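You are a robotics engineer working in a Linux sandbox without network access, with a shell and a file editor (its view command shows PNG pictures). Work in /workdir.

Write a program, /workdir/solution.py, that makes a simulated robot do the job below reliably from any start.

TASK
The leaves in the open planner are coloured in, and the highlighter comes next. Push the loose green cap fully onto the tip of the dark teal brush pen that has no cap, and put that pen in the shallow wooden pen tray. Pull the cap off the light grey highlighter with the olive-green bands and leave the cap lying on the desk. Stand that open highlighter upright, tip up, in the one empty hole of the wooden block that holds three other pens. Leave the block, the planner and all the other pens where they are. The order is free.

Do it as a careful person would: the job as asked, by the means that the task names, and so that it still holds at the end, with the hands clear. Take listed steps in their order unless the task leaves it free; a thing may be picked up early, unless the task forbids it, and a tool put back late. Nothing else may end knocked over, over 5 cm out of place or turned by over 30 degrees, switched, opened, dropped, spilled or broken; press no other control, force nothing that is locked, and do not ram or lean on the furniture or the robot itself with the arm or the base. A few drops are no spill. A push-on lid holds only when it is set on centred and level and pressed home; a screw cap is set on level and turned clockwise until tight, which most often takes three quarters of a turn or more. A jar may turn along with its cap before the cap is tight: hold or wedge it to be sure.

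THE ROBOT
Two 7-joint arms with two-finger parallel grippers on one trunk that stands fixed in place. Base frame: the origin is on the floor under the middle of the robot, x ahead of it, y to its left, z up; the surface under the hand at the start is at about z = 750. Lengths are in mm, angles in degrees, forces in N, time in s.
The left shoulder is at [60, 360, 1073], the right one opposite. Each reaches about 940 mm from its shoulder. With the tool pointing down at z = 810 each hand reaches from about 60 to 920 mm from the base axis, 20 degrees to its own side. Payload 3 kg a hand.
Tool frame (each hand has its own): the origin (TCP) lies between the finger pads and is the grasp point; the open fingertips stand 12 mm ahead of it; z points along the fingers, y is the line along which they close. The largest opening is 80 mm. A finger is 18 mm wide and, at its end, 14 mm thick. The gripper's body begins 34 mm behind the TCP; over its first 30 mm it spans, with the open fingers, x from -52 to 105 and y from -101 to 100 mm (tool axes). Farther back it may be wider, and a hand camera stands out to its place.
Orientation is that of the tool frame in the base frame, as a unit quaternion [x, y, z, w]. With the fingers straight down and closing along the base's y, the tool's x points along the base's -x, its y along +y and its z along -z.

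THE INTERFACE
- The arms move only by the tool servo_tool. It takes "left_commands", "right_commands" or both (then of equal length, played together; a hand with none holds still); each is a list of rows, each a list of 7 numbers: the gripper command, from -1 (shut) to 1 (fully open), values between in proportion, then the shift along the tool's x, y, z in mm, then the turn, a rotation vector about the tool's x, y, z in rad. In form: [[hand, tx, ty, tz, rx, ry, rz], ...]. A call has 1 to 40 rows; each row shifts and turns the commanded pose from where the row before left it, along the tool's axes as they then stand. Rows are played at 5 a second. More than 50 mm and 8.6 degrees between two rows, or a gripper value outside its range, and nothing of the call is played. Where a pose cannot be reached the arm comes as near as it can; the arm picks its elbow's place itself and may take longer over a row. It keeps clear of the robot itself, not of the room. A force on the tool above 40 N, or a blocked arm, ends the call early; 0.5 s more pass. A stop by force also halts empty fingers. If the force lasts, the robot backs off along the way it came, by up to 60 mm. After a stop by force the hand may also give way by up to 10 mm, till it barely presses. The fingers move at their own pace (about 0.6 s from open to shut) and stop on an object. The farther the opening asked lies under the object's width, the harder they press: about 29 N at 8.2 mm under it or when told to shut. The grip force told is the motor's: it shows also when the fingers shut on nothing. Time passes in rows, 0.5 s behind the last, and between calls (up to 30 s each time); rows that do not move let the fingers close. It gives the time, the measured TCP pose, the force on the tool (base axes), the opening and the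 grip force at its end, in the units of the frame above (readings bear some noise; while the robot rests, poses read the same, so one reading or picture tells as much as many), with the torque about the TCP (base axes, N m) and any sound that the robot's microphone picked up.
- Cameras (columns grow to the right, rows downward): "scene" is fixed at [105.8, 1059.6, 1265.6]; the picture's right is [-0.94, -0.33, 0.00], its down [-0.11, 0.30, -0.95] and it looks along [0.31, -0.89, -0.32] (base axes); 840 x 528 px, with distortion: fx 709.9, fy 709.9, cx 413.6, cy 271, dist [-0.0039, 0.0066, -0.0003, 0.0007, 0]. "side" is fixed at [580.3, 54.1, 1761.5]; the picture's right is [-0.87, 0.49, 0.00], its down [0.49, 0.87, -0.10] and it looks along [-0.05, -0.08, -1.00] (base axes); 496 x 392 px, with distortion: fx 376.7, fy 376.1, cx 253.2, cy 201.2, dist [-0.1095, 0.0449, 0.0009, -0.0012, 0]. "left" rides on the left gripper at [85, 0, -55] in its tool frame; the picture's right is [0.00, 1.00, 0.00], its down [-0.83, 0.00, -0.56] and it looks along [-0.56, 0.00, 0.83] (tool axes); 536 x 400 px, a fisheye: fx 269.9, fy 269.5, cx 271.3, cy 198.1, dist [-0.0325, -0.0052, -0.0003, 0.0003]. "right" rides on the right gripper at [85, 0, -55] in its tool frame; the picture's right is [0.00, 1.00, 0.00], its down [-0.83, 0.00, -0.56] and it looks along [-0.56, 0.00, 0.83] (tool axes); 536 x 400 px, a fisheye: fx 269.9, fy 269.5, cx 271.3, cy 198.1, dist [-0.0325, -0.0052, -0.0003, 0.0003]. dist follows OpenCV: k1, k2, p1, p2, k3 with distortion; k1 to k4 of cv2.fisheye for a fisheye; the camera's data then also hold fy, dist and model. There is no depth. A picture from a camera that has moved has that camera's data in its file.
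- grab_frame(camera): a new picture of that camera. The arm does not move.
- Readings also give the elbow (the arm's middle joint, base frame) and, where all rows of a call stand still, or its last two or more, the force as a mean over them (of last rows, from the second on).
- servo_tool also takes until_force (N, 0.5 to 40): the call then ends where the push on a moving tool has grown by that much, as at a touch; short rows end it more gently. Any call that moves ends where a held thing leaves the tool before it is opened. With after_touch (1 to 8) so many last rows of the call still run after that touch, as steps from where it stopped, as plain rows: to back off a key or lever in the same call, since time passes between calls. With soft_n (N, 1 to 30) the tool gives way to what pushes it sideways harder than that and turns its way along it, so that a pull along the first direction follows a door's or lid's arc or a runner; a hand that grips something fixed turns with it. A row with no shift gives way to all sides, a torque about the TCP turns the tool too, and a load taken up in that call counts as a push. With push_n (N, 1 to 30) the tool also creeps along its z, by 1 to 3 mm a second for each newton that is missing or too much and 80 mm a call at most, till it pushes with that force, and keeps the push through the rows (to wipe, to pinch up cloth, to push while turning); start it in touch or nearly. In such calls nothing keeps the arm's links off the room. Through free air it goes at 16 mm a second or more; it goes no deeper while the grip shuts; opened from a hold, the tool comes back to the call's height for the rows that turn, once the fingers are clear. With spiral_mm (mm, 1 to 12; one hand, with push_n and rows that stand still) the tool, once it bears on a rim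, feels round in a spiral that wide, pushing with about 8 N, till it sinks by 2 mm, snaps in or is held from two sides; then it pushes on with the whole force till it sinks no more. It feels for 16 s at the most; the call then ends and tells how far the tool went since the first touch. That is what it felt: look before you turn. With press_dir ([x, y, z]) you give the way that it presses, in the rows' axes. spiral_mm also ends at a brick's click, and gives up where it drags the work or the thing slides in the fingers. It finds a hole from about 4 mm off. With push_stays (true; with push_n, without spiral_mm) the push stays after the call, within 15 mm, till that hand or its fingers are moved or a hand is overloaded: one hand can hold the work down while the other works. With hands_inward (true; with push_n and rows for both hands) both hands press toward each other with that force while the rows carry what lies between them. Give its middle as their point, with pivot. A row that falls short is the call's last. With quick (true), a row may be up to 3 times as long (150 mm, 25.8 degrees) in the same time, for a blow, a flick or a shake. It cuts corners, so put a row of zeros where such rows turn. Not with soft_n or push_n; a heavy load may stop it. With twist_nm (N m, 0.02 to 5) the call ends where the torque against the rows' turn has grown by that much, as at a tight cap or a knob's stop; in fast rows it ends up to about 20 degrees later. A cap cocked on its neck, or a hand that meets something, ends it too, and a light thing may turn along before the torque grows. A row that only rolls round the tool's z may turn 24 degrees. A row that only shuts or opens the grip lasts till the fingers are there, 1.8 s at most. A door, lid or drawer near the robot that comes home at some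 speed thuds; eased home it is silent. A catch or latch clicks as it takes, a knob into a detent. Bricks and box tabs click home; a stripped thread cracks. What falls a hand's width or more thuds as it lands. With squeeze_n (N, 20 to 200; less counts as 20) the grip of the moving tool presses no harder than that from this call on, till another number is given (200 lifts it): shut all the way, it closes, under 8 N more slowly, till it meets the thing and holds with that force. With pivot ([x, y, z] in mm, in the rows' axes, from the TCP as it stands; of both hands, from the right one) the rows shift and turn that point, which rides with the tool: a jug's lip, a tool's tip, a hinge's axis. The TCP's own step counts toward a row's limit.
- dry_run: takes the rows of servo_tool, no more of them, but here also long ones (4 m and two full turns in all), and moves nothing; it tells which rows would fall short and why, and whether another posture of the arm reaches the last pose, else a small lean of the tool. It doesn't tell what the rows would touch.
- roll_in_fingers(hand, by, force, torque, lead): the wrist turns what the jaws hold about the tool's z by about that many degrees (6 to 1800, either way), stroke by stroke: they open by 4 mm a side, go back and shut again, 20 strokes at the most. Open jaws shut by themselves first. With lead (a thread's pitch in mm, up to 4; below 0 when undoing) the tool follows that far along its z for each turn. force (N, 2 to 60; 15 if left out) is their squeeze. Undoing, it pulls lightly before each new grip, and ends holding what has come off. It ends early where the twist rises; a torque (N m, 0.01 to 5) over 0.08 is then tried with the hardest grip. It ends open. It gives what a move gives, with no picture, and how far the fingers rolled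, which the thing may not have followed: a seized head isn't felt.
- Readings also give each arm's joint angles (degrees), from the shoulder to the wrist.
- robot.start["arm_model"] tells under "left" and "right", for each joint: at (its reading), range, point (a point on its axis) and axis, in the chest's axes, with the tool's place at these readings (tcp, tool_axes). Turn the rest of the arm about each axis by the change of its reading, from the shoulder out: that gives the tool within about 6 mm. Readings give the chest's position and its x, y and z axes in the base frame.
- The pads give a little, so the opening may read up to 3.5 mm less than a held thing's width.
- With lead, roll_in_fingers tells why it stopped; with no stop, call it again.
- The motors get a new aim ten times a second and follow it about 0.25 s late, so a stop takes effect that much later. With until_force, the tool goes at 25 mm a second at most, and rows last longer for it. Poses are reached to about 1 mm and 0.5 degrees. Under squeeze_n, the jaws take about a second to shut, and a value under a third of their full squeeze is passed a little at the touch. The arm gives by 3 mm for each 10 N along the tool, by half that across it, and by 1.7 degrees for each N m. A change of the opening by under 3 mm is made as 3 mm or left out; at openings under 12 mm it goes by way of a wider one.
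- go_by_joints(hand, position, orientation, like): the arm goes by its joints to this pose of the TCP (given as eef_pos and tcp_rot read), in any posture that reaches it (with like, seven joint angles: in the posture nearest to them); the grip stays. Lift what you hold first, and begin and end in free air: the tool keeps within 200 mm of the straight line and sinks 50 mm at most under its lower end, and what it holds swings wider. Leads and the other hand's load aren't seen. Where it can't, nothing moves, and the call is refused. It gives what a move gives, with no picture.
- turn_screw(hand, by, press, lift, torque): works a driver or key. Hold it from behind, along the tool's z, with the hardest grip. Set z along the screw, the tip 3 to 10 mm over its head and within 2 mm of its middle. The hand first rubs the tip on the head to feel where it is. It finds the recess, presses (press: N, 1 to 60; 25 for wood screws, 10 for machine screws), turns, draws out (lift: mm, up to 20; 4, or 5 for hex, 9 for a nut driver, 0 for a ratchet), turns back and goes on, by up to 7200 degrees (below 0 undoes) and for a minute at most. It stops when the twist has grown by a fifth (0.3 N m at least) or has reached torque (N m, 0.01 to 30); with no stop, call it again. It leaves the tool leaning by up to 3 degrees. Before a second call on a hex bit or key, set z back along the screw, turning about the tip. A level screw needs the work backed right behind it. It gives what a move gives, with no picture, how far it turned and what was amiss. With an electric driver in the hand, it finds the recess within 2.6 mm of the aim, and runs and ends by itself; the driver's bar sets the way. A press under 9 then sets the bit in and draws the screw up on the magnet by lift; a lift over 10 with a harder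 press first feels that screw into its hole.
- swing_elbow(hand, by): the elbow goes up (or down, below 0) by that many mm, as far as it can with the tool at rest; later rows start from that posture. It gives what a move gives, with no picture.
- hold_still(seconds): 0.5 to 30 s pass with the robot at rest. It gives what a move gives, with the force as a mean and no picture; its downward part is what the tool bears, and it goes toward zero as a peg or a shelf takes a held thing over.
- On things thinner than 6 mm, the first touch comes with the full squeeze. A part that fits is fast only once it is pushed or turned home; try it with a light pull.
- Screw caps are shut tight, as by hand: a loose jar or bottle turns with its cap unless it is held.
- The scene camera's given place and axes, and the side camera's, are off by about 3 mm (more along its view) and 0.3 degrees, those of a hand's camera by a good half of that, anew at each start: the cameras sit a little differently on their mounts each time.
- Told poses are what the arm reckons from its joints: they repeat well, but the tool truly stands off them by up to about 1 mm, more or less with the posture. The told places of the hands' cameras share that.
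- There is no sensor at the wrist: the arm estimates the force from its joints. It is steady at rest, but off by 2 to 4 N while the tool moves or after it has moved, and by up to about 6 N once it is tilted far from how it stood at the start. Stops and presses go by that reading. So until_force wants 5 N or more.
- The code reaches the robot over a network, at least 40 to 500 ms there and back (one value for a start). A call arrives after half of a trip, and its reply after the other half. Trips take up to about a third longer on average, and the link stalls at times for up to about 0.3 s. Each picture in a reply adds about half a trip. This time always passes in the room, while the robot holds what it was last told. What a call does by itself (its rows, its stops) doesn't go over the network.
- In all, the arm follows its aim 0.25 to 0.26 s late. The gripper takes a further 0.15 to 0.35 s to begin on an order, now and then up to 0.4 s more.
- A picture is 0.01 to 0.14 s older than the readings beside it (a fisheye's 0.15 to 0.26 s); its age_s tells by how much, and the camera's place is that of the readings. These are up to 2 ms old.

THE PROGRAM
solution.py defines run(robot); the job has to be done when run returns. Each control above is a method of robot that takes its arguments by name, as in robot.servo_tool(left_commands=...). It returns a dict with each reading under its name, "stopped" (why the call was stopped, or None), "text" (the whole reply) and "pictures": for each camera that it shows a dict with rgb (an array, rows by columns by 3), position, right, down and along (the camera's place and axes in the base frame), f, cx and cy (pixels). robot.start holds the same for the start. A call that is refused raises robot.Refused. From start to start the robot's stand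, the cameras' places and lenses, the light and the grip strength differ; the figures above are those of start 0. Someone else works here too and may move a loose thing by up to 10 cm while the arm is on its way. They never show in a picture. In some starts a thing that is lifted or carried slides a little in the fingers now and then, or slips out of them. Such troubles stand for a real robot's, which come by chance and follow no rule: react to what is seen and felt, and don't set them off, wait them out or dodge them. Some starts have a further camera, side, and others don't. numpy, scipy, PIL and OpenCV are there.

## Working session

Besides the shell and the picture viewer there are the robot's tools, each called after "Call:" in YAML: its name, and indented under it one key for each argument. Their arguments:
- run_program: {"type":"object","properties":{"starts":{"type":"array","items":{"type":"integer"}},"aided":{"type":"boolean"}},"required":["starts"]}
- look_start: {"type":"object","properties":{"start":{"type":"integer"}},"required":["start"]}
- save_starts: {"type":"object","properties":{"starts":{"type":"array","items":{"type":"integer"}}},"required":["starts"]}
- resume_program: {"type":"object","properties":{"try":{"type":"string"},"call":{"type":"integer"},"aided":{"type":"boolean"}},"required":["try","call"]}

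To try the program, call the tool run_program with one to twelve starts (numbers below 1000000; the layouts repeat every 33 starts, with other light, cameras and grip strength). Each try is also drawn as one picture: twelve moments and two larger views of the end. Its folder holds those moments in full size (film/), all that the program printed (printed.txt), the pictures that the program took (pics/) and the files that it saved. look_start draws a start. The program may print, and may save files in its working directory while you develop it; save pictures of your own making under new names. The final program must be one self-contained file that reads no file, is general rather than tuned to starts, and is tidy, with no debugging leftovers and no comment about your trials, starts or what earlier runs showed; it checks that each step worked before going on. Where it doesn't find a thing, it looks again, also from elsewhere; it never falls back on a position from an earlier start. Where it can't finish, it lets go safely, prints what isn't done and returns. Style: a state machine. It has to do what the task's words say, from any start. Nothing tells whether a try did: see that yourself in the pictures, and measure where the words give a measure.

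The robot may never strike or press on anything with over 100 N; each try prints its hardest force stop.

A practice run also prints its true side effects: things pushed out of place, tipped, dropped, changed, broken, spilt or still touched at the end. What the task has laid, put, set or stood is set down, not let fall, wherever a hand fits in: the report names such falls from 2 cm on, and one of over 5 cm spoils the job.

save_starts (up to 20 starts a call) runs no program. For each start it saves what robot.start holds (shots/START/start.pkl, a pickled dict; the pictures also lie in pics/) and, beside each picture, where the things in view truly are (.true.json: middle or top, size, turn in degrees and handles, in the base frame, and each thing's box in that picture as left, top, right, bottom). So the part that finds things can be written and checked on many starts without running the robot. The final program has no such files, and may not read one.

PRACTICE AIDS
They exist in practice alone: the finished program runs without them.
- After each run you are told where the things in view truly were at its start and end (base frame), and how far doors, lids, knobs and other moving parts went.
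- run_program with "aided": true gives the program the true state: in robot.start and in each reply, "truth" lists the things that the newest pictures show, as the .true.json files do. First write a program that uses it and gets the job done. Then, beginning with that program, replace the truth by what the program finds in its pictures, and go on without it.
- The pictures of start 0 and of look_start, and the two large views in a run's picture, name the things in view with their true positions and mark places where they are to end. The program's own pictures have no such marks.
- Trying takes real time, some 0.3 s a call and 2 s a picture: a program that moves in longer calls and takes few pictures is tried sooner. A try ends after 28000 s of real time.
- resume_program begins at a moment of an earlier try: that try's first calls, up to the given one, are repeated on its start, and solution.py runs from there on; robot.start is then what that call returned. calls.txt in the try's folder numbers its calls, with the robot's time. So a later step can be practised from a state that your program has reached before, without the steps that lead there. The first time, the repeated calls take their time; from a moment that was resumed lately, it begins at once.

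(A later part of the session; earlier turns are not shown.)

```bash
cd /workdir && sed -n 1,380p src/p3_job.py
```

```text
# ---------------------------------------------------------------- room to work in

WORKPLACE = np.array([640.0, -250.0, DESK])  # where the two hands, held level, meet with ease


def bare(view, points):
    return np.maximum(view.paint_at("wood", points), view.paint_at("pale", points)) > 0.4


class DeskMap:
    """Which patches round the workplace were bare when they were last seen."""

    grain, elbow_room = 3.0, 39.0

    def __init__(self):
        steps = np.arange(-300, 300, self.grain)
        self.cells = grid(WORKPLACE[0] + steps, WORKPLACE[1] + steps, DESK)
        self.bare = np.zeros(self.cells.shape[:2], np.uint8)

    def update(self, view):
        seen = view.sees(self.cells) & (np.linalg.norm(self.cells - view.camera.place, axis=-1) < 420)
        self.bare[seen] = bare(view, self.cells)[seen]

    def spot(self, length, cost, tray):
        """The middle and the direction of a bare strip that long, off the tray and where the cost is least."""
        free = np.pad(cv2.medianBlur(self.bare, 3)[1:-1, 1:-1], 1)
        if tray:
            free[(np.abs(tray.inner(self.cells)[..., :2]) < TRAY.half).all(axis=-1)] = 0
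        room = self.grain * cv2.distanceTransform(free, cv2.DIST_L2, 5)
        reach = int(length / 2 / self.grain)
        choices = []
        for heading in (180, 160, 140, 120, 100):
            end = np.rint(reach * level(heading)[1::-1]).astype(int)
            strip = cv2.line(np.zeros((2 * reach + 1,) * 2, np.uint8), reach - end, reach + end, 1)
            total = cost + 20 * np.maximum(self.elbow_room - cv2.erode(room, strip), 0)
            choices.append((total.min(), Pose(self.cells.reshape(-1, 3)[total.argmin()], attitude(heading))))
        return min(choices, key=lambda choice: choice[0])[1]


def free_lane(view, tray):
    """A line in the tray along the widest bare strip of its floor, as far askew as that allows: it is longer so."""
    half_x, half_y = TRAY.half - TRAY.wall
    across = np.arange(-half_y + 2, half_y, 2.0)
    cells = tray.outer(grid(np.linspace(-0.8, 0.8, 17) * half_x, across, TRAY.floor))
    seen = view.sees(cells)
    taken = np.r_[-half_y, across[(seen & bare(view, cells)).sum(axis=0) < 0.55 * seen.sum(axis=0)], half_y]
    widest = np.argmax(np.diff(taken))
    low, high = taken[widest:widest + 2]
    return Pose((0, (low + high) / 2, TRAY.floor), attitude(np.clip((high - low - 48) / 3.3, 0, 16)))


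def is_piled(shape, pose, tray):
    """Whether a pen lies on top of those in the tray."""
    inside = tray and (np.abs(tray.inner(pose.place)[:2]) < TRAY.half).all()
    return bool(inside) and shape not in CAPS and pose.place[2] > DESK + TRAY.floor + shape.radius(0) + 3.5


def lies_in_tray(sighting, tray):
    """Whether both ends of a pen show between the tray's walls."""
    view, shape, pen = sighting.view, sighting.guess.shape, sighting.pose
    tray = sight(view, Guess(TRAY, tray, TRAY.slack)).pose
    ray = pen.place - view.camera.place
    pen = pen.shifted(ray * (tray.place[2] + TRAY.floor + shape.radii.max() - pen.place[2]) / ray[2])
    return (np.abs(tray.inner([pen.along(shape.rear), pen.along(shape.front)])[:, :2]) < TRAY.half - TRAY.wall).all()


def in_hole(depth, offset=(0, 0)):
    """The highlighter's pose in the block's frame with its rear end that deep in the empty hole."""
    return Pose(BLOCK.hole + (*offset, -depth - MARKER.rear), attitude(180, 90))


def stands_in_hole(view, block):
    """Whether the highlighter shows at the hole with its bands low down, as they are not while it sits on the rim."""
    sighting = sight(view, Guess(MARKER.beyond(-6), block * in_hole(BLOCK.depth), (3, 3, 3, 0, 3, 3)))
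    bands = [sighting.pose.along(station) for station in range(10, 31)]
    return shows(sighting) and view.paint_at("band", [bands]).mean() > 0.12


def clears(tool, block):
    """Whether a hand can come to this pose along its fingers without meeting the block or its pens."""
    x, y, z = tool.inner(block.outer(BLOCK.solid())).T
    fingers = (np.abs(x) < 14) & (np.abs(y) < 42) & (z < 16)
    palm = (np.abs(x) < 39) & (np.abs(y) < 108) & (z < -27)
    camera = (x > -65) & (x < 115) & (np.abs(y) < np.where(z < -85, 62, 32)) & (z < -27)
    return not (fingers | palm | camera).any()


def runs_into(shape, pose, block):
    """Whether the axis of a pen with this pose passes through the block."""
    points = block.inner([pose.along(station) for station in np.linspace(shape.rear, shape.front, 20)])
    return ((np.abs(points[:, :2]) < BLOCK.half).all(axis=1) & (points[:, 2] < BLOCK.top)).any()


# ---------------------------------------------------------------- the job

# Which hand takes a thing, at which station, and between which stations the hold is fit for fine work.
Hold = namedtuple("Hold", "side station least most")
HOLDS = {
    PEN: Hold("right", 32, 22, 40),
    CAPPED_PEN: Hold("right", 26, 15, 41),
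    PEN_CAP: Hold("left", 5, -6, 16),
    CAPPED_MARKER: Hold("left", 18, 6, 32),
    MARKER: Hold("left", 18, 6, 42),
    MARKER_CAP: Hold("right", 0, -15, 15),
}
CAPS = (PEN_CAP, MARKER_CAP)  # short enough to be pinched end to end, and to come to rest on end
# A way to take a thing: where and how the hand is set relative to it, what the jaws close on, how handy it is,
# and how much wider the jaws have to gape where they come down askew.
Grasp = namedtuple("Grasp", "station yaw tilt lean aside width cost gape", defaults=[0.0])
LAST_RESORT = 100.0  # the cost of a grasp that swings a pen round as the jaws shut
HELD_SLACK = (3, 0.8, 1.5, 0, 3, 0.5)
END_ON = -33.0  # the slope at which a load points at the hand's camera
CAMERA_DIP = 15.0  # how far a hand may tilt toward its camera with the fingertips on the desk
HELD_ENOUGH, HELD_SURE = 0.5, 0.8  # scores for a thing in a hand, where shade dulls its paints
FACING = turn((180, 0, 0))  # from the axes of one level hand to those of the other
SKEW = 30.0  # hands that are this far from facing each other see with both cameras what one alone cannot
SKEWED = turn((180 + SKEW, 0, 0))
WATCH = Pose(BLOCK.hole - 125 * level(-65) + 165 * UP, attitude(115, -30))  # a hand's view of the block's empty hole

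# A step's state, what it needs in the hands, whether it is fine work, and what it needs on the desk.
Step = namedtuple("Step", "aim state loads fine fixtures")
STEPS = (
    Step("set the green cap on the brush pen", "mate", (PEN, PEN_CAP), True, ()),
    Step("push the green cap home", "press", (CAPPED_PEN,), True, ()),
    Step("lay the brush pen in the tray", "stow", (CAPPED_PEN,), False, (TRAY,)),
    Step("pull the cap off the highlighter", "uncap", (CAPPED_MARKER,), True, ()),
    Step("lay the highlighter's cap on the desk", "lay_cap", (MARKER_CAP,), False, ()),
    Step("stand the highlighter in the block", "stand", (MARKER,), True, (BLOCK,)),
    Step("take the hands clear", "withdraw", (), False, ()),
)
PATIENCE = 20  # troubles after which a step is given up

# Viewpoints of the left hand, which the right one mirrors: x, y, height over the desk and pitch.
VIEWPOINTS = (((540, 185, 250, 22), (720, 150, 220, 12)),
              ((450, 125, 220, 20), (600, 330, 230, 15), (740, 300, 200, 5), (660, 125, 210, 15)),
              ((450, 380, 240, 15), (560, 240, 240, 30), (730, 125, 200, -15), (700, 420, 210, 0)))


def held(shape, side, pose):
    return Guess(shape, pose, HELD_SLACK, side)


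def above_desk(shape, sighting):
    """The pose of a sighting, moved along the line of sight if it lies lower than the desk allows."""
    pose, eye = sighting.pose, sighting.view.camera.place
    ray = pose.along(np.clip(pose.inner(eye)[0], shape.rear, shape.front)) - eye
    return pose.shifted(ray * max(DESK + shape.radius(0) - pose.place[2], 0) / ray[2])


def lying(pose):
    """Where a thing would lie that fell from this pose."""
    return Pose((*pose.place[:2], DESK + Rod.rest), turn(azimuth_of(pose.axes[:, 0]) * UP))


def slope_of(load):
    """The angle by which the load's end on the camera's side points away from the palm."""
    x, _, z = load.pose.axes[:, 0]
    return np.degrees(np.arcsin(z * np.sign(x)))


def pivoted(load, slope):
    """The load turned between the pads to this slope."""
    pads = Pose((0, 0, 7))
    return load._replace(pose=pads * Pose(axes=turn((0, slope_of(load) - slope, 0))) * pads.inverse() * load.pose)


def is_handy(load, fine=True):
    hold, station = HOLDS[load.shape], load.pose.inner(np.zeros(3))[0]
    square = load.pose.axes[0, 0] > 0.9 and -10 < slope_of(load) < 8
    return load.hand == hold.side and (not fine or square and hold.least <= station <= hold.most)


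def in_fingers(tool, pose):
    """The pose that a pen or a cap has in the tool frame once the pads have squared it up."""
    pose = tool.inverse() * pose
    end_to_end = abs(pose.axes[1, 0]) > 0.7
    direction = unit(pose.axes[:, 0] * [1, end_to_end, 1])
    across, station = unit(np.cross([0, 0, 1], direction)), pose.inner(np.zeros(3))[0]
    return Pose((pose.along(station) - station * direction) * [1, 0, 1],
                np.transpose([direction, across, np.cross(direction, across)]))


def upright_grasps(side, shape, pose):
    """The ways to take a thing that stands on end: a cap from the top, a pen with a level hand."""
    if shape in CAPS:
        top = np.sign(pose.axes[2, 0]) * (shape.length / 2 - 8)
        return [Grasp(top, yaw, -CAMERA_DIP, 0, 0, 2 * shape.radius(top), 0) for yaw in range(0, 360, 30)]
    station = HOLDS[shape].most - 8
    return [Grasp(station, skew - INWARD[side], 90, 0, 0, 2 * shape.radius(station), abs(skew))
            for skew in range(-45, 46, 15)]


def lying_grasps(shape):
    """The ways to take a thing that lies: across it at several stations, and a cap also end to end."""
    hold = HOLDS[shape]
    stations = {part * shape.rear: 4.5 + 2 * part for part in (0.1, 0.3, 0.5, 0.7, 0.85)}
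    stations.update({0.78 * shape.front: 12, hold.least + 4: 1, hold.most - 4: 1, hold.station: 0})
    slants = [(tilt, 0) for tilt in (-CAMERA_DIP, -8, 0, 8, 18, 30)] + [(0, lean) for lean in (-9, -6, -3, 3, 6, 9)]
    ways = [Grasp(station, yaw, tilt, lean, 0, 2 * shape.radius(station),
                  stations[station] + yaw / 45 + abs(tilt) / 6 + lean ** 2 / 12)
            for station, yaw, (tilt, lean) in product(stations, (0, 180), slants)]
    ways += [way._replace(yaw=way.yaw + skew, cost=way.cost + LAST_RESORT + abs(skew) / 3, gape=0.4 * abs(skew))
             for way in ways if not way.lean for skew in (-30, -15, 15, 30)]
    if shape in CAPS:
        ways += [Grasp(0, yaw + skew, tilt, 0, aside, shape.length,
                       7 + (abs(skew) / 10 + abs(aside) / 4) ** 2 + tilt / 6)
                 for yaw, skew, aside, tilt in product((90, 270), range(-24, 25, 8), range(-6, 7, 3), (0, 15))]
    return ways


def likeness(way, others):
    return sum(int(way.station == each.station) + int(abs(way.width - each.width) < 5) for each in others)


def grasp_tool(shape, pose, way):
    """The tool's pose for a grasp, with the fingertips on the ground if the thing lies."""
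    direction = level(0) if is_upright(pose) else pose.axes[:, 0]
    along = attitude(azimuth_of(direction), np.degrees(np.arcsin(direction[2])))
    axes = along @ turn((0, 0, way.yaw)) @ turn((way.lean, way.tilt, 0))
    corner = np.abs(along[:, 2] @ axes) @ (FINGER_HALF, 19, FINGERTIP)
    place = pose.along(way.station) + (shape.radius(way.station) - corner) * along[:, 2]
    return Pose(place + way.aside * axes[:, 0], axes)


def crowding(view, tool, width, tray):
    """The cost of what is in the way of the fingers: other things in the picture, and the tray's walls."""
    aside = width / 2 + np.linspace(3, 23, 11)
    feet = tool.outer(grid(np.linspace(-1, 1, 9) * (FINGER_HALF + 2), np.r_[-aside, aside], FINGERTIP - 6))
    cost = 30 * view.paint_at("thing", feet).mean()
    if tray:
        outside = (np.abs(tray.inner(feet)[..., :2]) - TRAY.half).max(axis=-1)
        on_wall = (-TRAY.wall < outside) & (outside < 0)
        cost += 15 * on_wall.any() + 50 * on_wall.mean()
    return cost


class Job:
    """The state machine: each state does one thing, checks it and gives the next state."""

    def __init__(self, robot):
        self.rig, self.desk = Rig(robot), DeskMap()
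        # The things that are in no hand, each with its pose, or None while that is not known.
        self.places = dict.fromkeys((PEN, PEN_CAP, CAPPED_MARKER, TRAY, BLOCK))
        self.first_views, self.homes, self.surveys = [], {}, 0
        self.step, self.done, self.too_far = None, set(), set()
        self.troubles, self.misses, self.bad_grasps = Counter(), Counter(), defaultdict(list)

    def run(self):
        state = self.choose
        while state:
            try:
                state = state()
            except (Trouble, ValueError, cv2.error) as trouble:  # the last two: a picture that cannot be fitted
                print(f"Trouble while trying to {self.step.aim}: {trouble}")
                self.troubles[self.step.state] += 1
                state = self.choose if state == self.recover else self.recover
        for step in STEPS:
            if step.state not in self.done:
                print("Not done:", step.aim)

    # ---- what to do next

    def is_open(self, step):
        there = [*self.places, *(load.shape for load in self.rig.loads.values() if load)]
        return (step.state not in self.done and self.troubles[step.state] < PATIENCE
                and all(shape in there for shape in step.loads))

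    def choose(self):
        self.places.update({shape: lying(pose) for shape, pose in self.rig.dropped.items()})
        self.rig.dropped.clear()
        steps = [step for step in STEPS if self.is_open(step)]
        if not steps:
            return None
        step = self.step = steps[0]
        for side, load in self.rig.loads.items():
            if load and (not any(load.shape in later.loads for later in steps)
                         or load.shape in step.loads and not is_handy(load, step.fine)):
                return partial(self.put_down, side)
        for shape in step.fixtures + tuple(sorted(step.loads, key=lambda s: self.taker(s) == HOLDS[s].side)):
            if shape in self.places and not self.places[shape]:
                return self.look_in_hole if shape is MARKER else partial(self.survey, shape)
            if shape in self.places and shape in step.loads:
                side = self.taker(shape)
                return partial(self.put_down, side) if self.rig.loads[side] else partial(self.fetch, shape, side)
        return getattr(self, step.state)

    def taker(self, shape):
        """The hand that is to pick a thing up: the usual one, unless it lies too far from that."""
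        usual, pose = HOLDS[shape].side, self.places.get(shape)
        far = bool(pose) and span(usual, pose.place) > max(FULL_SPAN, span(other(usual), pose.place))
        return other(usual) if far != (shape in self.too_far) else usual

    def complete(self):
        self.done.add(self.step.state)
        return self.choose

    def recover(self):
        """Open the empty hands, take both out of the way and ease the arms."""
        rig = self.rig
        for side in SIDES:
            if not rig.loads[side] and rig.grips[side] == SHUT:
                rig.release(side)
        rig.part()
        for side in SIDES:
            rig.untwist(side)
        return self.choose

    # ---- finding things

    def best_sighting(self, views, shape):
        """The best sighting of a thing on the desk; the more often it was missed, the odder the ways it may lie."""
        misses = self.misses[shape]
        enough = shape.enough - 0.02 * min(misses, 4)

        def scans(pitch, crowded=False):
            return [(s.score * s.share, s) for view in views for s in scan(view, shape, pitch, crowded)
                    if s.score * s.share > enough and not self.is_other(s)]

        found = scans(0)
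        if self.places[shape]:
            known = [sight(view, Guess(shape, self.places[shape], shape.slack)) for view in views]
            found += [(s.score + 0.02, s) for s in known if s.score > enough - 0.08 and s.share > 0.4]
        if shape in HOLDS and misses and len(views) > 1:  # in one picture, any dark post looks like a cap on end
            upright = scans(90) + (scans(-90) if shape in CAPS else [])
            found += [(merit, s) for merit, s in upright if is_confirmed(s, views)]
        if shape in HOLDS and misses > 1 and not found:
            found = scans(0, crowded=True)
        return max(found, key=lambda pair: pair[0], default=(0, None))[1]

    def is_other(self, sighting):
        """What the job has made or moved is not to be mistaken for a look-alike that lay there from the start."""
        guess = sighting.guess._replace(pose=sighting.pose)
        moved = np.linalg.norm(self.homes.get(guess.shape, guess.pose).place - guess.pose.place) > 30
        if moved or guess.shape in (CAPPED_PEN, MARKER, MARKER_CAP) or guess.crowded or is_upright(guess.pose):
            before = (sight(view, guess) for view in self.first_views)
            return any(s.share > 0.5 and s.score > sighting.score - 0.25 for s in before)
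        return False

    def find(self, view, shape):
        sighting = self.best_sighting([view], shape)
        self.places[shape] = sighting and sighting.pose
        if not sighting:
            self.misses[shape] += 1
            raise Trouble(f"the {shape.name} is not where it was")
        return sighting

    def overlook(self, side, point, heading, ahead=-20.0):
        """A picture from above a point, the wrist as near that heading as it turns with ease."""
        easy = easy_heading(side, point)
        heading = easy + np.clip(wrap(heading - easy), -150, 150)
        pose = Pose(point + ahead * level(heading), attitude(heading, 12))
        self.rig.travel({side: raised(side, pose)})
        view = self.rig.look(side)
        self.desk.update(view)
        return view

    def survey(self, wanted):
        """Look the desk over for all that is missing, each time from other viewpoints."""
        rig, views = self.rig, []
        for x, y, height, pitch in VIEWPOINTS[self.surveys % len(VIEWPOINTS)]:
            rig.travel({side: Pose((x, np.copysign(y, SHOULDERS[side][1]), DESK + height), attitude(180, pitch))
                        for side in SIDES})
            views += [rig.look(side) for side in SIDES]
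        self.surveys += 1
        self.first_views = self.first_views or views
        for view in views:
            self.desk.update(view)
        for shape in [shape for shape, pose in self.places.items() if not pose]:
            sighting = self.best_sighting(views, shape)
            self.places[shape] = sighting and sighting.pose
            self.misses[shape] += not sighting
        if not self.places[wanted]:
            raise Trouble(f"the {wanted.name} is nowhere to be seen")
        return self.choose

    def spot(self, length=0.0, sides=(), reach=EASY_SPAN):
        """Bare desk near the workplace: for these hands to reach down to or, with none named, for both held level."""
        cells, block = self.desk.cells, self.places[BLOCK]
```

```bash
cd /workdir && sed -n 381,760p src/p3_job.py
```

```text
        excess = [span(side, cells) - reach for side in sides]
        if block:  # the wrist of a level hand stands far out behind it
            excess.append((220 if sides else 420) - np.linalg.norm(cells - block.place, axis=-1))
        cost = np.linalg.norm(cells - WORKPLACE, axis=-1) + 20 * np.maximum(excess, 0).sum(axis=0)
        return self.desk.spot(length, cost, self.places[TRAY])

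    def sight_load(self, view, load):
        """A sighting of a held thing, which may have slid in the fingers; None if it does not show."""
        found = [s for s in [sight(view, load)] if s.share > 0.05]
        if not found or found[0].score < HELD_SURE:
            loose = load._replace(slack=load.slack * np.array([4, 1, 1, 1, 2, 1]))
            found += [s for s in (sight(view, pivoted(loose, slope)) for slope in (-15, 0, 15)) if s.share > 0.15]
        found = [s for s in found if s.score > HELD_ENOUGH]
        return max(found, key=lambda s: s.score + 0.1 * (s.guess is load), default=None)

    def adopt(self, sightings):
        """Take over the poses that fit these sightings best, for things in a hand and on the desk alike."""
        sightings = list(filter(None, sightings))
        poses = fuse(sightings)
        for shape, side in ((s.guess.shape, s.guess.hand) for s in sightings):
            if side:
                self.rig.loads[side] = held(shape, side, poses[shape])
            else:
                self.places[shape] = poses[shape]

    def inspect(self, side):
        """Measure with a hand's own camera how it holds its load; one that does not show has sagged end on to it."""
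        load = self.rig.loads[side]
        if abs(load.pose.axes[0, 0]) < 0.7:  # a cap that was taken end to end or from the top hides in the fingers
            return
        view = self.rig.look(side)
        sighting = self.sight_load(view, load)
        if load.shape is CAPPED_PEN:
            self.check_cap(view, load, sighting.score if sighting else HELD_ENOUGH)
        if sighting:
            self.adopt([sighting])
        else:
            self.rig.loads[side] = pivoted(load, END_ON)

    def check_cap(self, view, load, score):
        """Notice it if the bare brush pen fits a picture much better than the capped one does."""
        uncapped = self.sight_load(view, load._replace(shape=PEN))
        if uncapped and uncapped.score > score + 0.2:
            self.adopt([uncapped])
            self.places[PEN_CAP] = None
            self.done -= {"mate", "press"}
            raise Trouble("the cap has come off the pen")

    def check_hold(self, side):
        if not is_handy(self.rig.loads[side]):
            raise Trouble(f"the {self.rig.loads[side].shape.name} has slid in the fingers")

    # ---- taking and laying

    def plan_grasp(self, side, sighting):
        """The handiest grasp that has room and is within reach; those like one that has failed come later."""
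        view, shape, pose = sighting.view, sighting.guess.shape, sighting.pose
        tray, block, failed = self.places[TRAY], self.places[BLOCK], self.bad_grasps[shape]
        tray = tray and sight(view, Guess(TRAY, tray, TRAY.slack)).pose
        ways = upright_grasps(side, shape, pose) if is_upright(pose) else lying_grasps(shape)
        tools = {way: grasp_tool(shape, pose, way) for way in ways}
        if block:
            tools = {way: tool for way, tool in tools.items()
                     if clears(tool, block) and not runs_into(shape, tool * in_fingers(tool, pose), block)}
        costs = {way: way.cost + crowding(view, tool, way.width + way.gape, tray) + 3 * likeness(way, failed)
                 for way, tool in tools.items() if twist(side, tool) < FULL_TWIST}
        for way in sorted(costs, key=costs.get)[:40]:
            if self.rig.reaches(side, tools[way]):
                return way
        self.too_far ^= {shape}
        raise Trouble(f"the {shape.name} is out of the {side} hand's reach")

    def fetch(self, shape, side):
        rig, pose = self.rig, self.places[shape]
        rig.grips[side] = WIDE
        heading = azimuth_of(pose.axes[:, 0]) + 100 * self.misses[shape]
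        sighting = self.find(self.overlook(side, pose.place, heading, 100 if is_upright(pose) else -20), shape)
        pose, way = sighting.pose, self.plan_grasp(side, sighting)

        rig.move({side: rig.route(side, backed(grasp_tool(shape, pose, way), 60))}, stride=25)
        girth = max(way.width, 2 * shape.radii.max()) + way.gape
        rig.grips[side] = girth + 13
        for distance in (30, 24):
            sighting = sight(rig.look(side), sighting.guess._replace(pose=pose, slack=(4, 3, 8, 0, 4, 3)))
            if not shows(sighting):
                self.misses[shape] += 1
                raise Trouble(f"the {shape.name} does not show under the hand")
            pose = self.places[shape] = above_desk(shape, sighting)
            tool = grasp_tool(shape, pose, way)
            rig.move({side: [backed(tool, distance)]}, stride=10)

        groundless = is_level(tool) or is_piled(shape, pose, self.places[TRAY])
        sink = 1 + 3 * len(self.bad_grasps[shape]) if groundless else 10
        grounded = rig.touch(side, backed(tool, -sink), stride=1.25)
        if tool.inner(rig.pose(side).place)[2] < -6:  # a finger stands on something beside it
            rig.move({side: [backed(rig.pose(side), 4)]})
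            rig.jaws(side, girth + 4)
            grounded = rig.touch(side, backed(tool, -sink))
        in_hand = in_fingers(backed(tool, 1) if grounded else rig.pose(side), pose)
        if tool.inner(rig.pose(side).place)[2] > -9:
            rig.jaws(side, SHUT, GENTLE if shape in CAPS else FIRM)
        if not -4 < rig.opening(side) - way.width < 3.5:
            self.bad_grasps[shape].append(way)
            raise Trouble(f"the fingers did not get round the {shape.name} alone")
        self.homes.setdefault(shape, self.places.pop(shape))
        del self.misses[shape]
        self.bad_grasps[shape].clear()
        self.too_far.discard(shape)
        rig.loads[side] = held(shape, side, in_hand)
        rig.move({side: [backed(rig.pose(side), 35).shifted(10 * UP)]}, stride=12)
        self.inspect(side)
        return self.choose

    def tool_to_lay(self, side, ground):
        """The tool's pose for laying its load along a line on the ground, whichever way round is easier."""
        load = self.rig.loads[side]
        self.rig.loads[side] = pivoted(load, np.clip(slope_of(load), -CAMERA_DIP, 30))  # the ground does the rest
        middle = Pose((-(load.shape.rear + load.shape.front) / 2, 0, -load.shape.radii.max()))
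        tools = [self.rig.tool_for(side, ground * Pose(axes=turn((0, 0, flip))) * middle) for flip in (0, 180)]
        return min(tools, key=partial(strain, side))

    def lay(self, side, ground):
        """Lower the load till it or the fingers meet the ground, let go, and see where it lies."""
        rig, shape = self.rig, self.rig.loads[side].shape
        tool = self.tool_to_lay(side, ground)
        rig.move({side: [tool.shifted(14 * UP)]}, stride=15)
        if not rig.touch(side, tool.shifted(-8 * UP)):
            raise Trouble(f"the {shape.name} met no ground")
        pose = self.places[shape] = rig.load_pose(side)
        rig.shift(side, 2 * UP)
        rig.release(side)
        rig.move({side: [backed(rig.pose(side), 40)]}, stride=15)
        rig.grips[side] = WIDE
        return self.find(self.overlook(side, pose.place, steering(side, tool)[0]), shape)

    def lay_on_desk(self, side):
        rig, shape = self.rig, self.rig.loads[side].shape
        sides = {side, HOLDS[shape].side}
        self.overlook(side, self.spot(sides=sides).place + (0, 60 * OUTWARD[side], 0), 180)
        self.inspect(side)
        for reach in EASY_SPAN - np.arange(0, 121, 40):
            ground = self.spot(shape.length, sides, reach)
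            tool = self.tool_to_lay(side, ground)
            if rig.reaches(side, tool):
                break
        rig.travel({side: tool.shifted(80 * UP)})
        return self.lay(side, ground)

    def put_down(self, side):
        """Lay a load on the bare desk, to be taken again in a better hold or left there."""
        self.troubles[self.step.state] += 1
        self.lay_on_desk(side)
        return self.choose

    def insert(self, tool_at, most, least):
        """Lower the left hand's load till it bears; where that comes too soon, it is on a rim and tries beside it."""
        rig = self.rig
        for offset in ((0, 0), (2, 0), (-2, 0), (0, 2), (0, -2)):
            rig.move({"left": [tool_at(-4, offset)]}, stride=4)
            for depth in (7, most):
                if rig.touch("left", tool_at(depth, offset), force=6, stride=1.5):
                    break
            if rig.pose("left").place[2] < tool_at(least, offset).place[2]:
                return True
            rig.move({"left": [tool_at(-4, offset)]}, stride=5)
        return False

    # ---- the brush pen

    def plant(self):
        """Stand the held brush pen on its rear end, so that the desk takes the push on the cap."""
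        rig = self.rig
        upright = Pose(self.spot().place - PEN.rear * UP, attitude(INWARD["right"] - SKEW, 90))
        rig.travel({"right": rig.tool_for("right", upright.shifted(30 * UP)), "left": resting("left", True)})
        self.inspect("right")
        self.check_hold("right")
        rig.move({"right": [rig.tool_for("right", upright.shifted(10 * UP))]}, stride=10)
        if not rig.touch("right", rig.tool_for("right", upright.shifted(-10 * UP))):
            raise Trouble("the brush pen did not meet the desk")
        load, gap = rig.loads["right"], rig.load_pose("right").along(PEN.rear)[2] - DESK
        rig.loads["right"] = load._replace(pose=load.pose * Pose((-gap, 0, 0)))
        self.check_hold("right")

    def cap_tool(self, depth, offset=(0, 0)):
        """The left tool's pose with the pen's tip that deep in the cap, which is set back and aside by the offset."""
        back, aside = offset
        cap = self.rig.load_pose("right") * Pose(axes=SKEWED) * Pose((PEN.front - PEN_CAP.rear - depth, aside, -back))
        return self.rig.tool_for("left", cap)

    def mate(self):
        """Measure pen and cap side by side and one over the other, then lower the cap onto the tip."""
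        rig = self.rig
        self.plant()
        rig.move({"left": rig.route("left", self.cap_tool(-10, (130, 0)))})
        loads, sightings = dict(rig.loads), []
        loads["right"] = loads["right"]._replace(slack=(0.8, *HELD_SLACK[1:]))
        for stops in (((38, (60, 16)), (38, (32, 16))), ((-8, (32, 16)), (-8, (0, 0)))):
            rig.move({"left": [self.cap_tool(*stop) for stop in stops]}, stride=12)
            views = [rig.look(side) for side in SIDES]
            sightings += [self.sight_load(view, loads[side]) for view in views for side in SIDES]
            if not all(sightings[-2:]):
                self.inspect("left")
                raise Trouble("the cap and the pen's tip do not show")
            self.adopt(sightings)
            self.check_hold("left")

        if not self.insert(self.cap_tool, most=42, least=19):
            raise Trouble("the cap does not go onto the pen")
        rig.release("left")
        rig.loads["right"] = rig.loads["right"]._replace(shape=CAPPED_PEN)
        rig.shift("left", 45 * UP)
        return self.complete()

    def press(self):
        """Push on the cap's end with the side of the shut fingers till it snaps home."""
        rig = self.rig
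        if rig.load_pose("right").along(PEN.rear)[2] > DESK + 10:
            self.plant()
        top = rig.load_pose("right") * Pose(axes=SKEWED) * Pose((CAPPED_PEN.front + FINGER_HALF, 0, -1))
        if np.linalg.norm(rig.pose("left").place - top.place) > 60:
            rig.move({"left": rig.route("left", top.shifted(30 * UP))})
        rig.jaws("left", SHUT)
        rig.move({"left": [top.shifted(12 * UP)]}, stride=8)
        rig.sounds, firm = "", False
        if rig.touch("left", top.shifted(-5 * UP)):
            for force in (20, 28):
                firm = rig.touch("left", rig.pose("left").shifted(-28 * UP), force)
                if "snap" in rig.sounds:
                    break
        home = "snap" in rig.sounds or firm and rig.pose("left").place[2] < top.place[2] + 3
        rig.move({"left": [top.shifted(30 * UP)]}, stride=10)
        rig.make_way("left", [top])
        self.inspect("right")
        if not home:
            raise Trouble("the cap has not gone home")
        return self.complete()

    def stow(self):
        rig = self.rig
        far = self.find(self.overlook("right", self.places[TRAY].place + (0, 70 * OUTWARD["right"], 0), 180), TRAY)
        tray = far.pose
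        lane = free_lane(far.view, tray)
        rig.travel({"right": self.tool_to_lay("right", tray * lane).shifted(80 * UP)})

        view, load = rig.look("right"), rig.loads["right"]
        near, in_hand = sight(view, Guess(TRAY, tray, TRAY.slack)), self.sight_load(view, load)
        if not in_hand or slope_of(load._replace(pose=in_hand.pose)) < -CAMERA_DIP:
            return partial(self.put_down, "right")
        self.adopt([far, near, in_hand])
        if not lies_in_tray(self.lay("right", self.places[TRAY] * lane), self.places[TRAY]):
            raise Trouble("the brush pen does not lie inside the tray")
        return self.complete()

    # ---- the highlighter

    def uncap(self):
        """Hold the highlighter upright with one hand and pull its cap straight up with the other."""
        rig = self.rig
        upright = Pose(self.spot().place + 108 * UP, attitude(INWARD["left"], 90))
        at_cap = Pose((MARKER_CAP_SEAT, 0, 5), FACING)
        rig.grips["right"] = 32
        rig.travel({"left": resting("left", True), "right": backed(upright * at_cap, 140)})
        self.inspect("left")
        self.check_hold("left")
        rig.move({"left": rig.route("left", rig.tool_for("left", upright))})
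        rig.move({"right": [backed(upright * at_cap, 50)]})
        sightings = [self.sight_load(rig.look(side), rig.loads["left"]) for side in SIDES]
        if not any(sightings):
            raise Trouble("the highlighter does not show in the hand")
        self.adopt(sightings)
        self.check_hold("left")

        load, marker = rig.loads["left"], rig.load_pose("left")
        rig.move({"right": [marker * at_cap]}, stride=12)
        rig.jaws("right", SHUT)
        if not 8 < rig.opening("right") < 17:
            raise Trouble("the fingers did not close on the highlighter's cap")
        in_right = in_fingers(rig.pose("right"), marker)
        rig.sounds = ""
        try:
            rig.shift("right", 14 * marker.axes[:, 0], stride=1.5)
            rig.shift("right", 30 * marker.axes[:, 0], stride=8)
        finally:
            self.sort_out(load, in_right)
        if "uncap" not in self.done:
            raise Trouble("the cap is still on the highlighter")
        return self.choose

    def sort_out(self, load, in_right):
        """After the pull: tell by the sound, the jaws and a picture what each hand has now."""
        rig = self.rig
        in_left, in_grip = bool(rig.loads["left"]), rig.opening("right") > 4
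        seen = load if in_left else held(CAPPED_MARKER, "right", in_right)
        view = rig.look(seen.hand)
        still_capped = sight(view, seen).score > max(sight(view, seen._replace(shape=MARKER)).score, HELD_ENOUGH)
        if still_capped and "pop" not in rig.sounds:
            if not in_left:
                rig.dropped.clear()
                rig.loads["right"] = seen
            return
        self.done.add("uncap")
        if in_left:
            rig.loads["left"] = load._replace(shape=MARKER)
        else:
            rig.dropped[MARKER] = rig.dropped.pop(CAPPED_MARKER)
        cap = in_right * Pose((MARKER_CAP_SEAT, 0, 0))
        if in_grip:
            rig.loads["right"] = held(MARKER_CAP, "right", cap)
        else:
            rig.dropped[MARKER_CAP] = rig.pose("right") * cap

    def lay_cap(self):
        if abs(self.lay_on_desk("right").pose.place[2] - DESK - 6) > 15:
            raise Trouble("the highlighter's cap does not lie on the desk")
        return self.complete()

    def marker_tool(self, depth, offset=(0, 0)):
        """The left tool's pose with the highlighter's rear end that deep in the block's empty hole."""
        return self.rig.tool_for("left", self.places[BLOCK] * in_hole(depth, offset))

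    def stand(self):
        """Lower the highlighter into the empty hole while the right hand's camera watches from the side."""
        rig = self.rig
        rig.travel({"left": self.places[BLOCK] * Pose((120, -120, 260), attitude(180, 90))})
        rig.move({"right": rig.route("right", self.places[BLOCK] * WATCH)})
        sightings = [self.find(rig.look("right"), BLOCK)]
        rig.move({"right": [self.places[BLOCK] * WATCH]})
        self.inspect("left")
        self.check_hold("left")
        load = rig.loads["left"]._replace(slack=(3, 0.8, 3, 0, 3, 0.5))
        stops = ((-45, (25, 0)), (-7, (0, 0)))  # the first keeps wide of the other pens, should the load be aslant
        rig.move({"left": [raised("left", self.marker_tool(*stops[0]))]}, stride=20)
        for stop in stops:
            rig.move({"left": [self.marker_tool(*stop)]}, stride=20)
            views = [rig.look(side) for side in SIDES]
            block = sight(views[1], Guess(BLOCK, self.places[BLOCK], BLOCK.slack))
            found = [self.sight_load(view, load) for view in views]
            if block.score < BLOCK.enough - 0.2 or not found[1]:
                raise Trouble("the highlighter and the hole do not show")
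            sightings += [block, *found]
            self.adopt(sightings)
            self.check_hold("left")
        self.adopt([*sightings, sight(views[0], Guess(BLOCK, self.places[BLOCK], BLOCK.slack), search=False)])

        if not self.insert(self.marker_tool, most=BLOCK.depth + 5, least=BLOCK.depth - 10):
            rig.move({"left": [self.marker_tool(-20)]}, stride=8)
            raise Trouble("the highlighter does not go into the hole")
        self.places[MARKER] = None
        rig.release("left")
        rig.move({"left": [backed(rig.pose("left"), 60)]}, stride=15)
        if not stands_in_hole(rig.look("right"), self.places[BLOCK]):
            raise Trouble("the highlighter does not show in the hole")
        return self.complete()

    def look_in_hole(self):
        """A highlighter that is in no hand and not found on the desk may stand in the hole already."""
        self.rig.travel({"right": self.places[BLOCK] * WATCH})
        if stands_in_hole(self.rig.look("right"), self.places[BLOCK]):
            return self.complete()
        return partial(self.survey, MARKER)

    def withdraw(self):
        self.rig.part()
        return self.complete()


def run(robot):
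    Job(robot).run()
```

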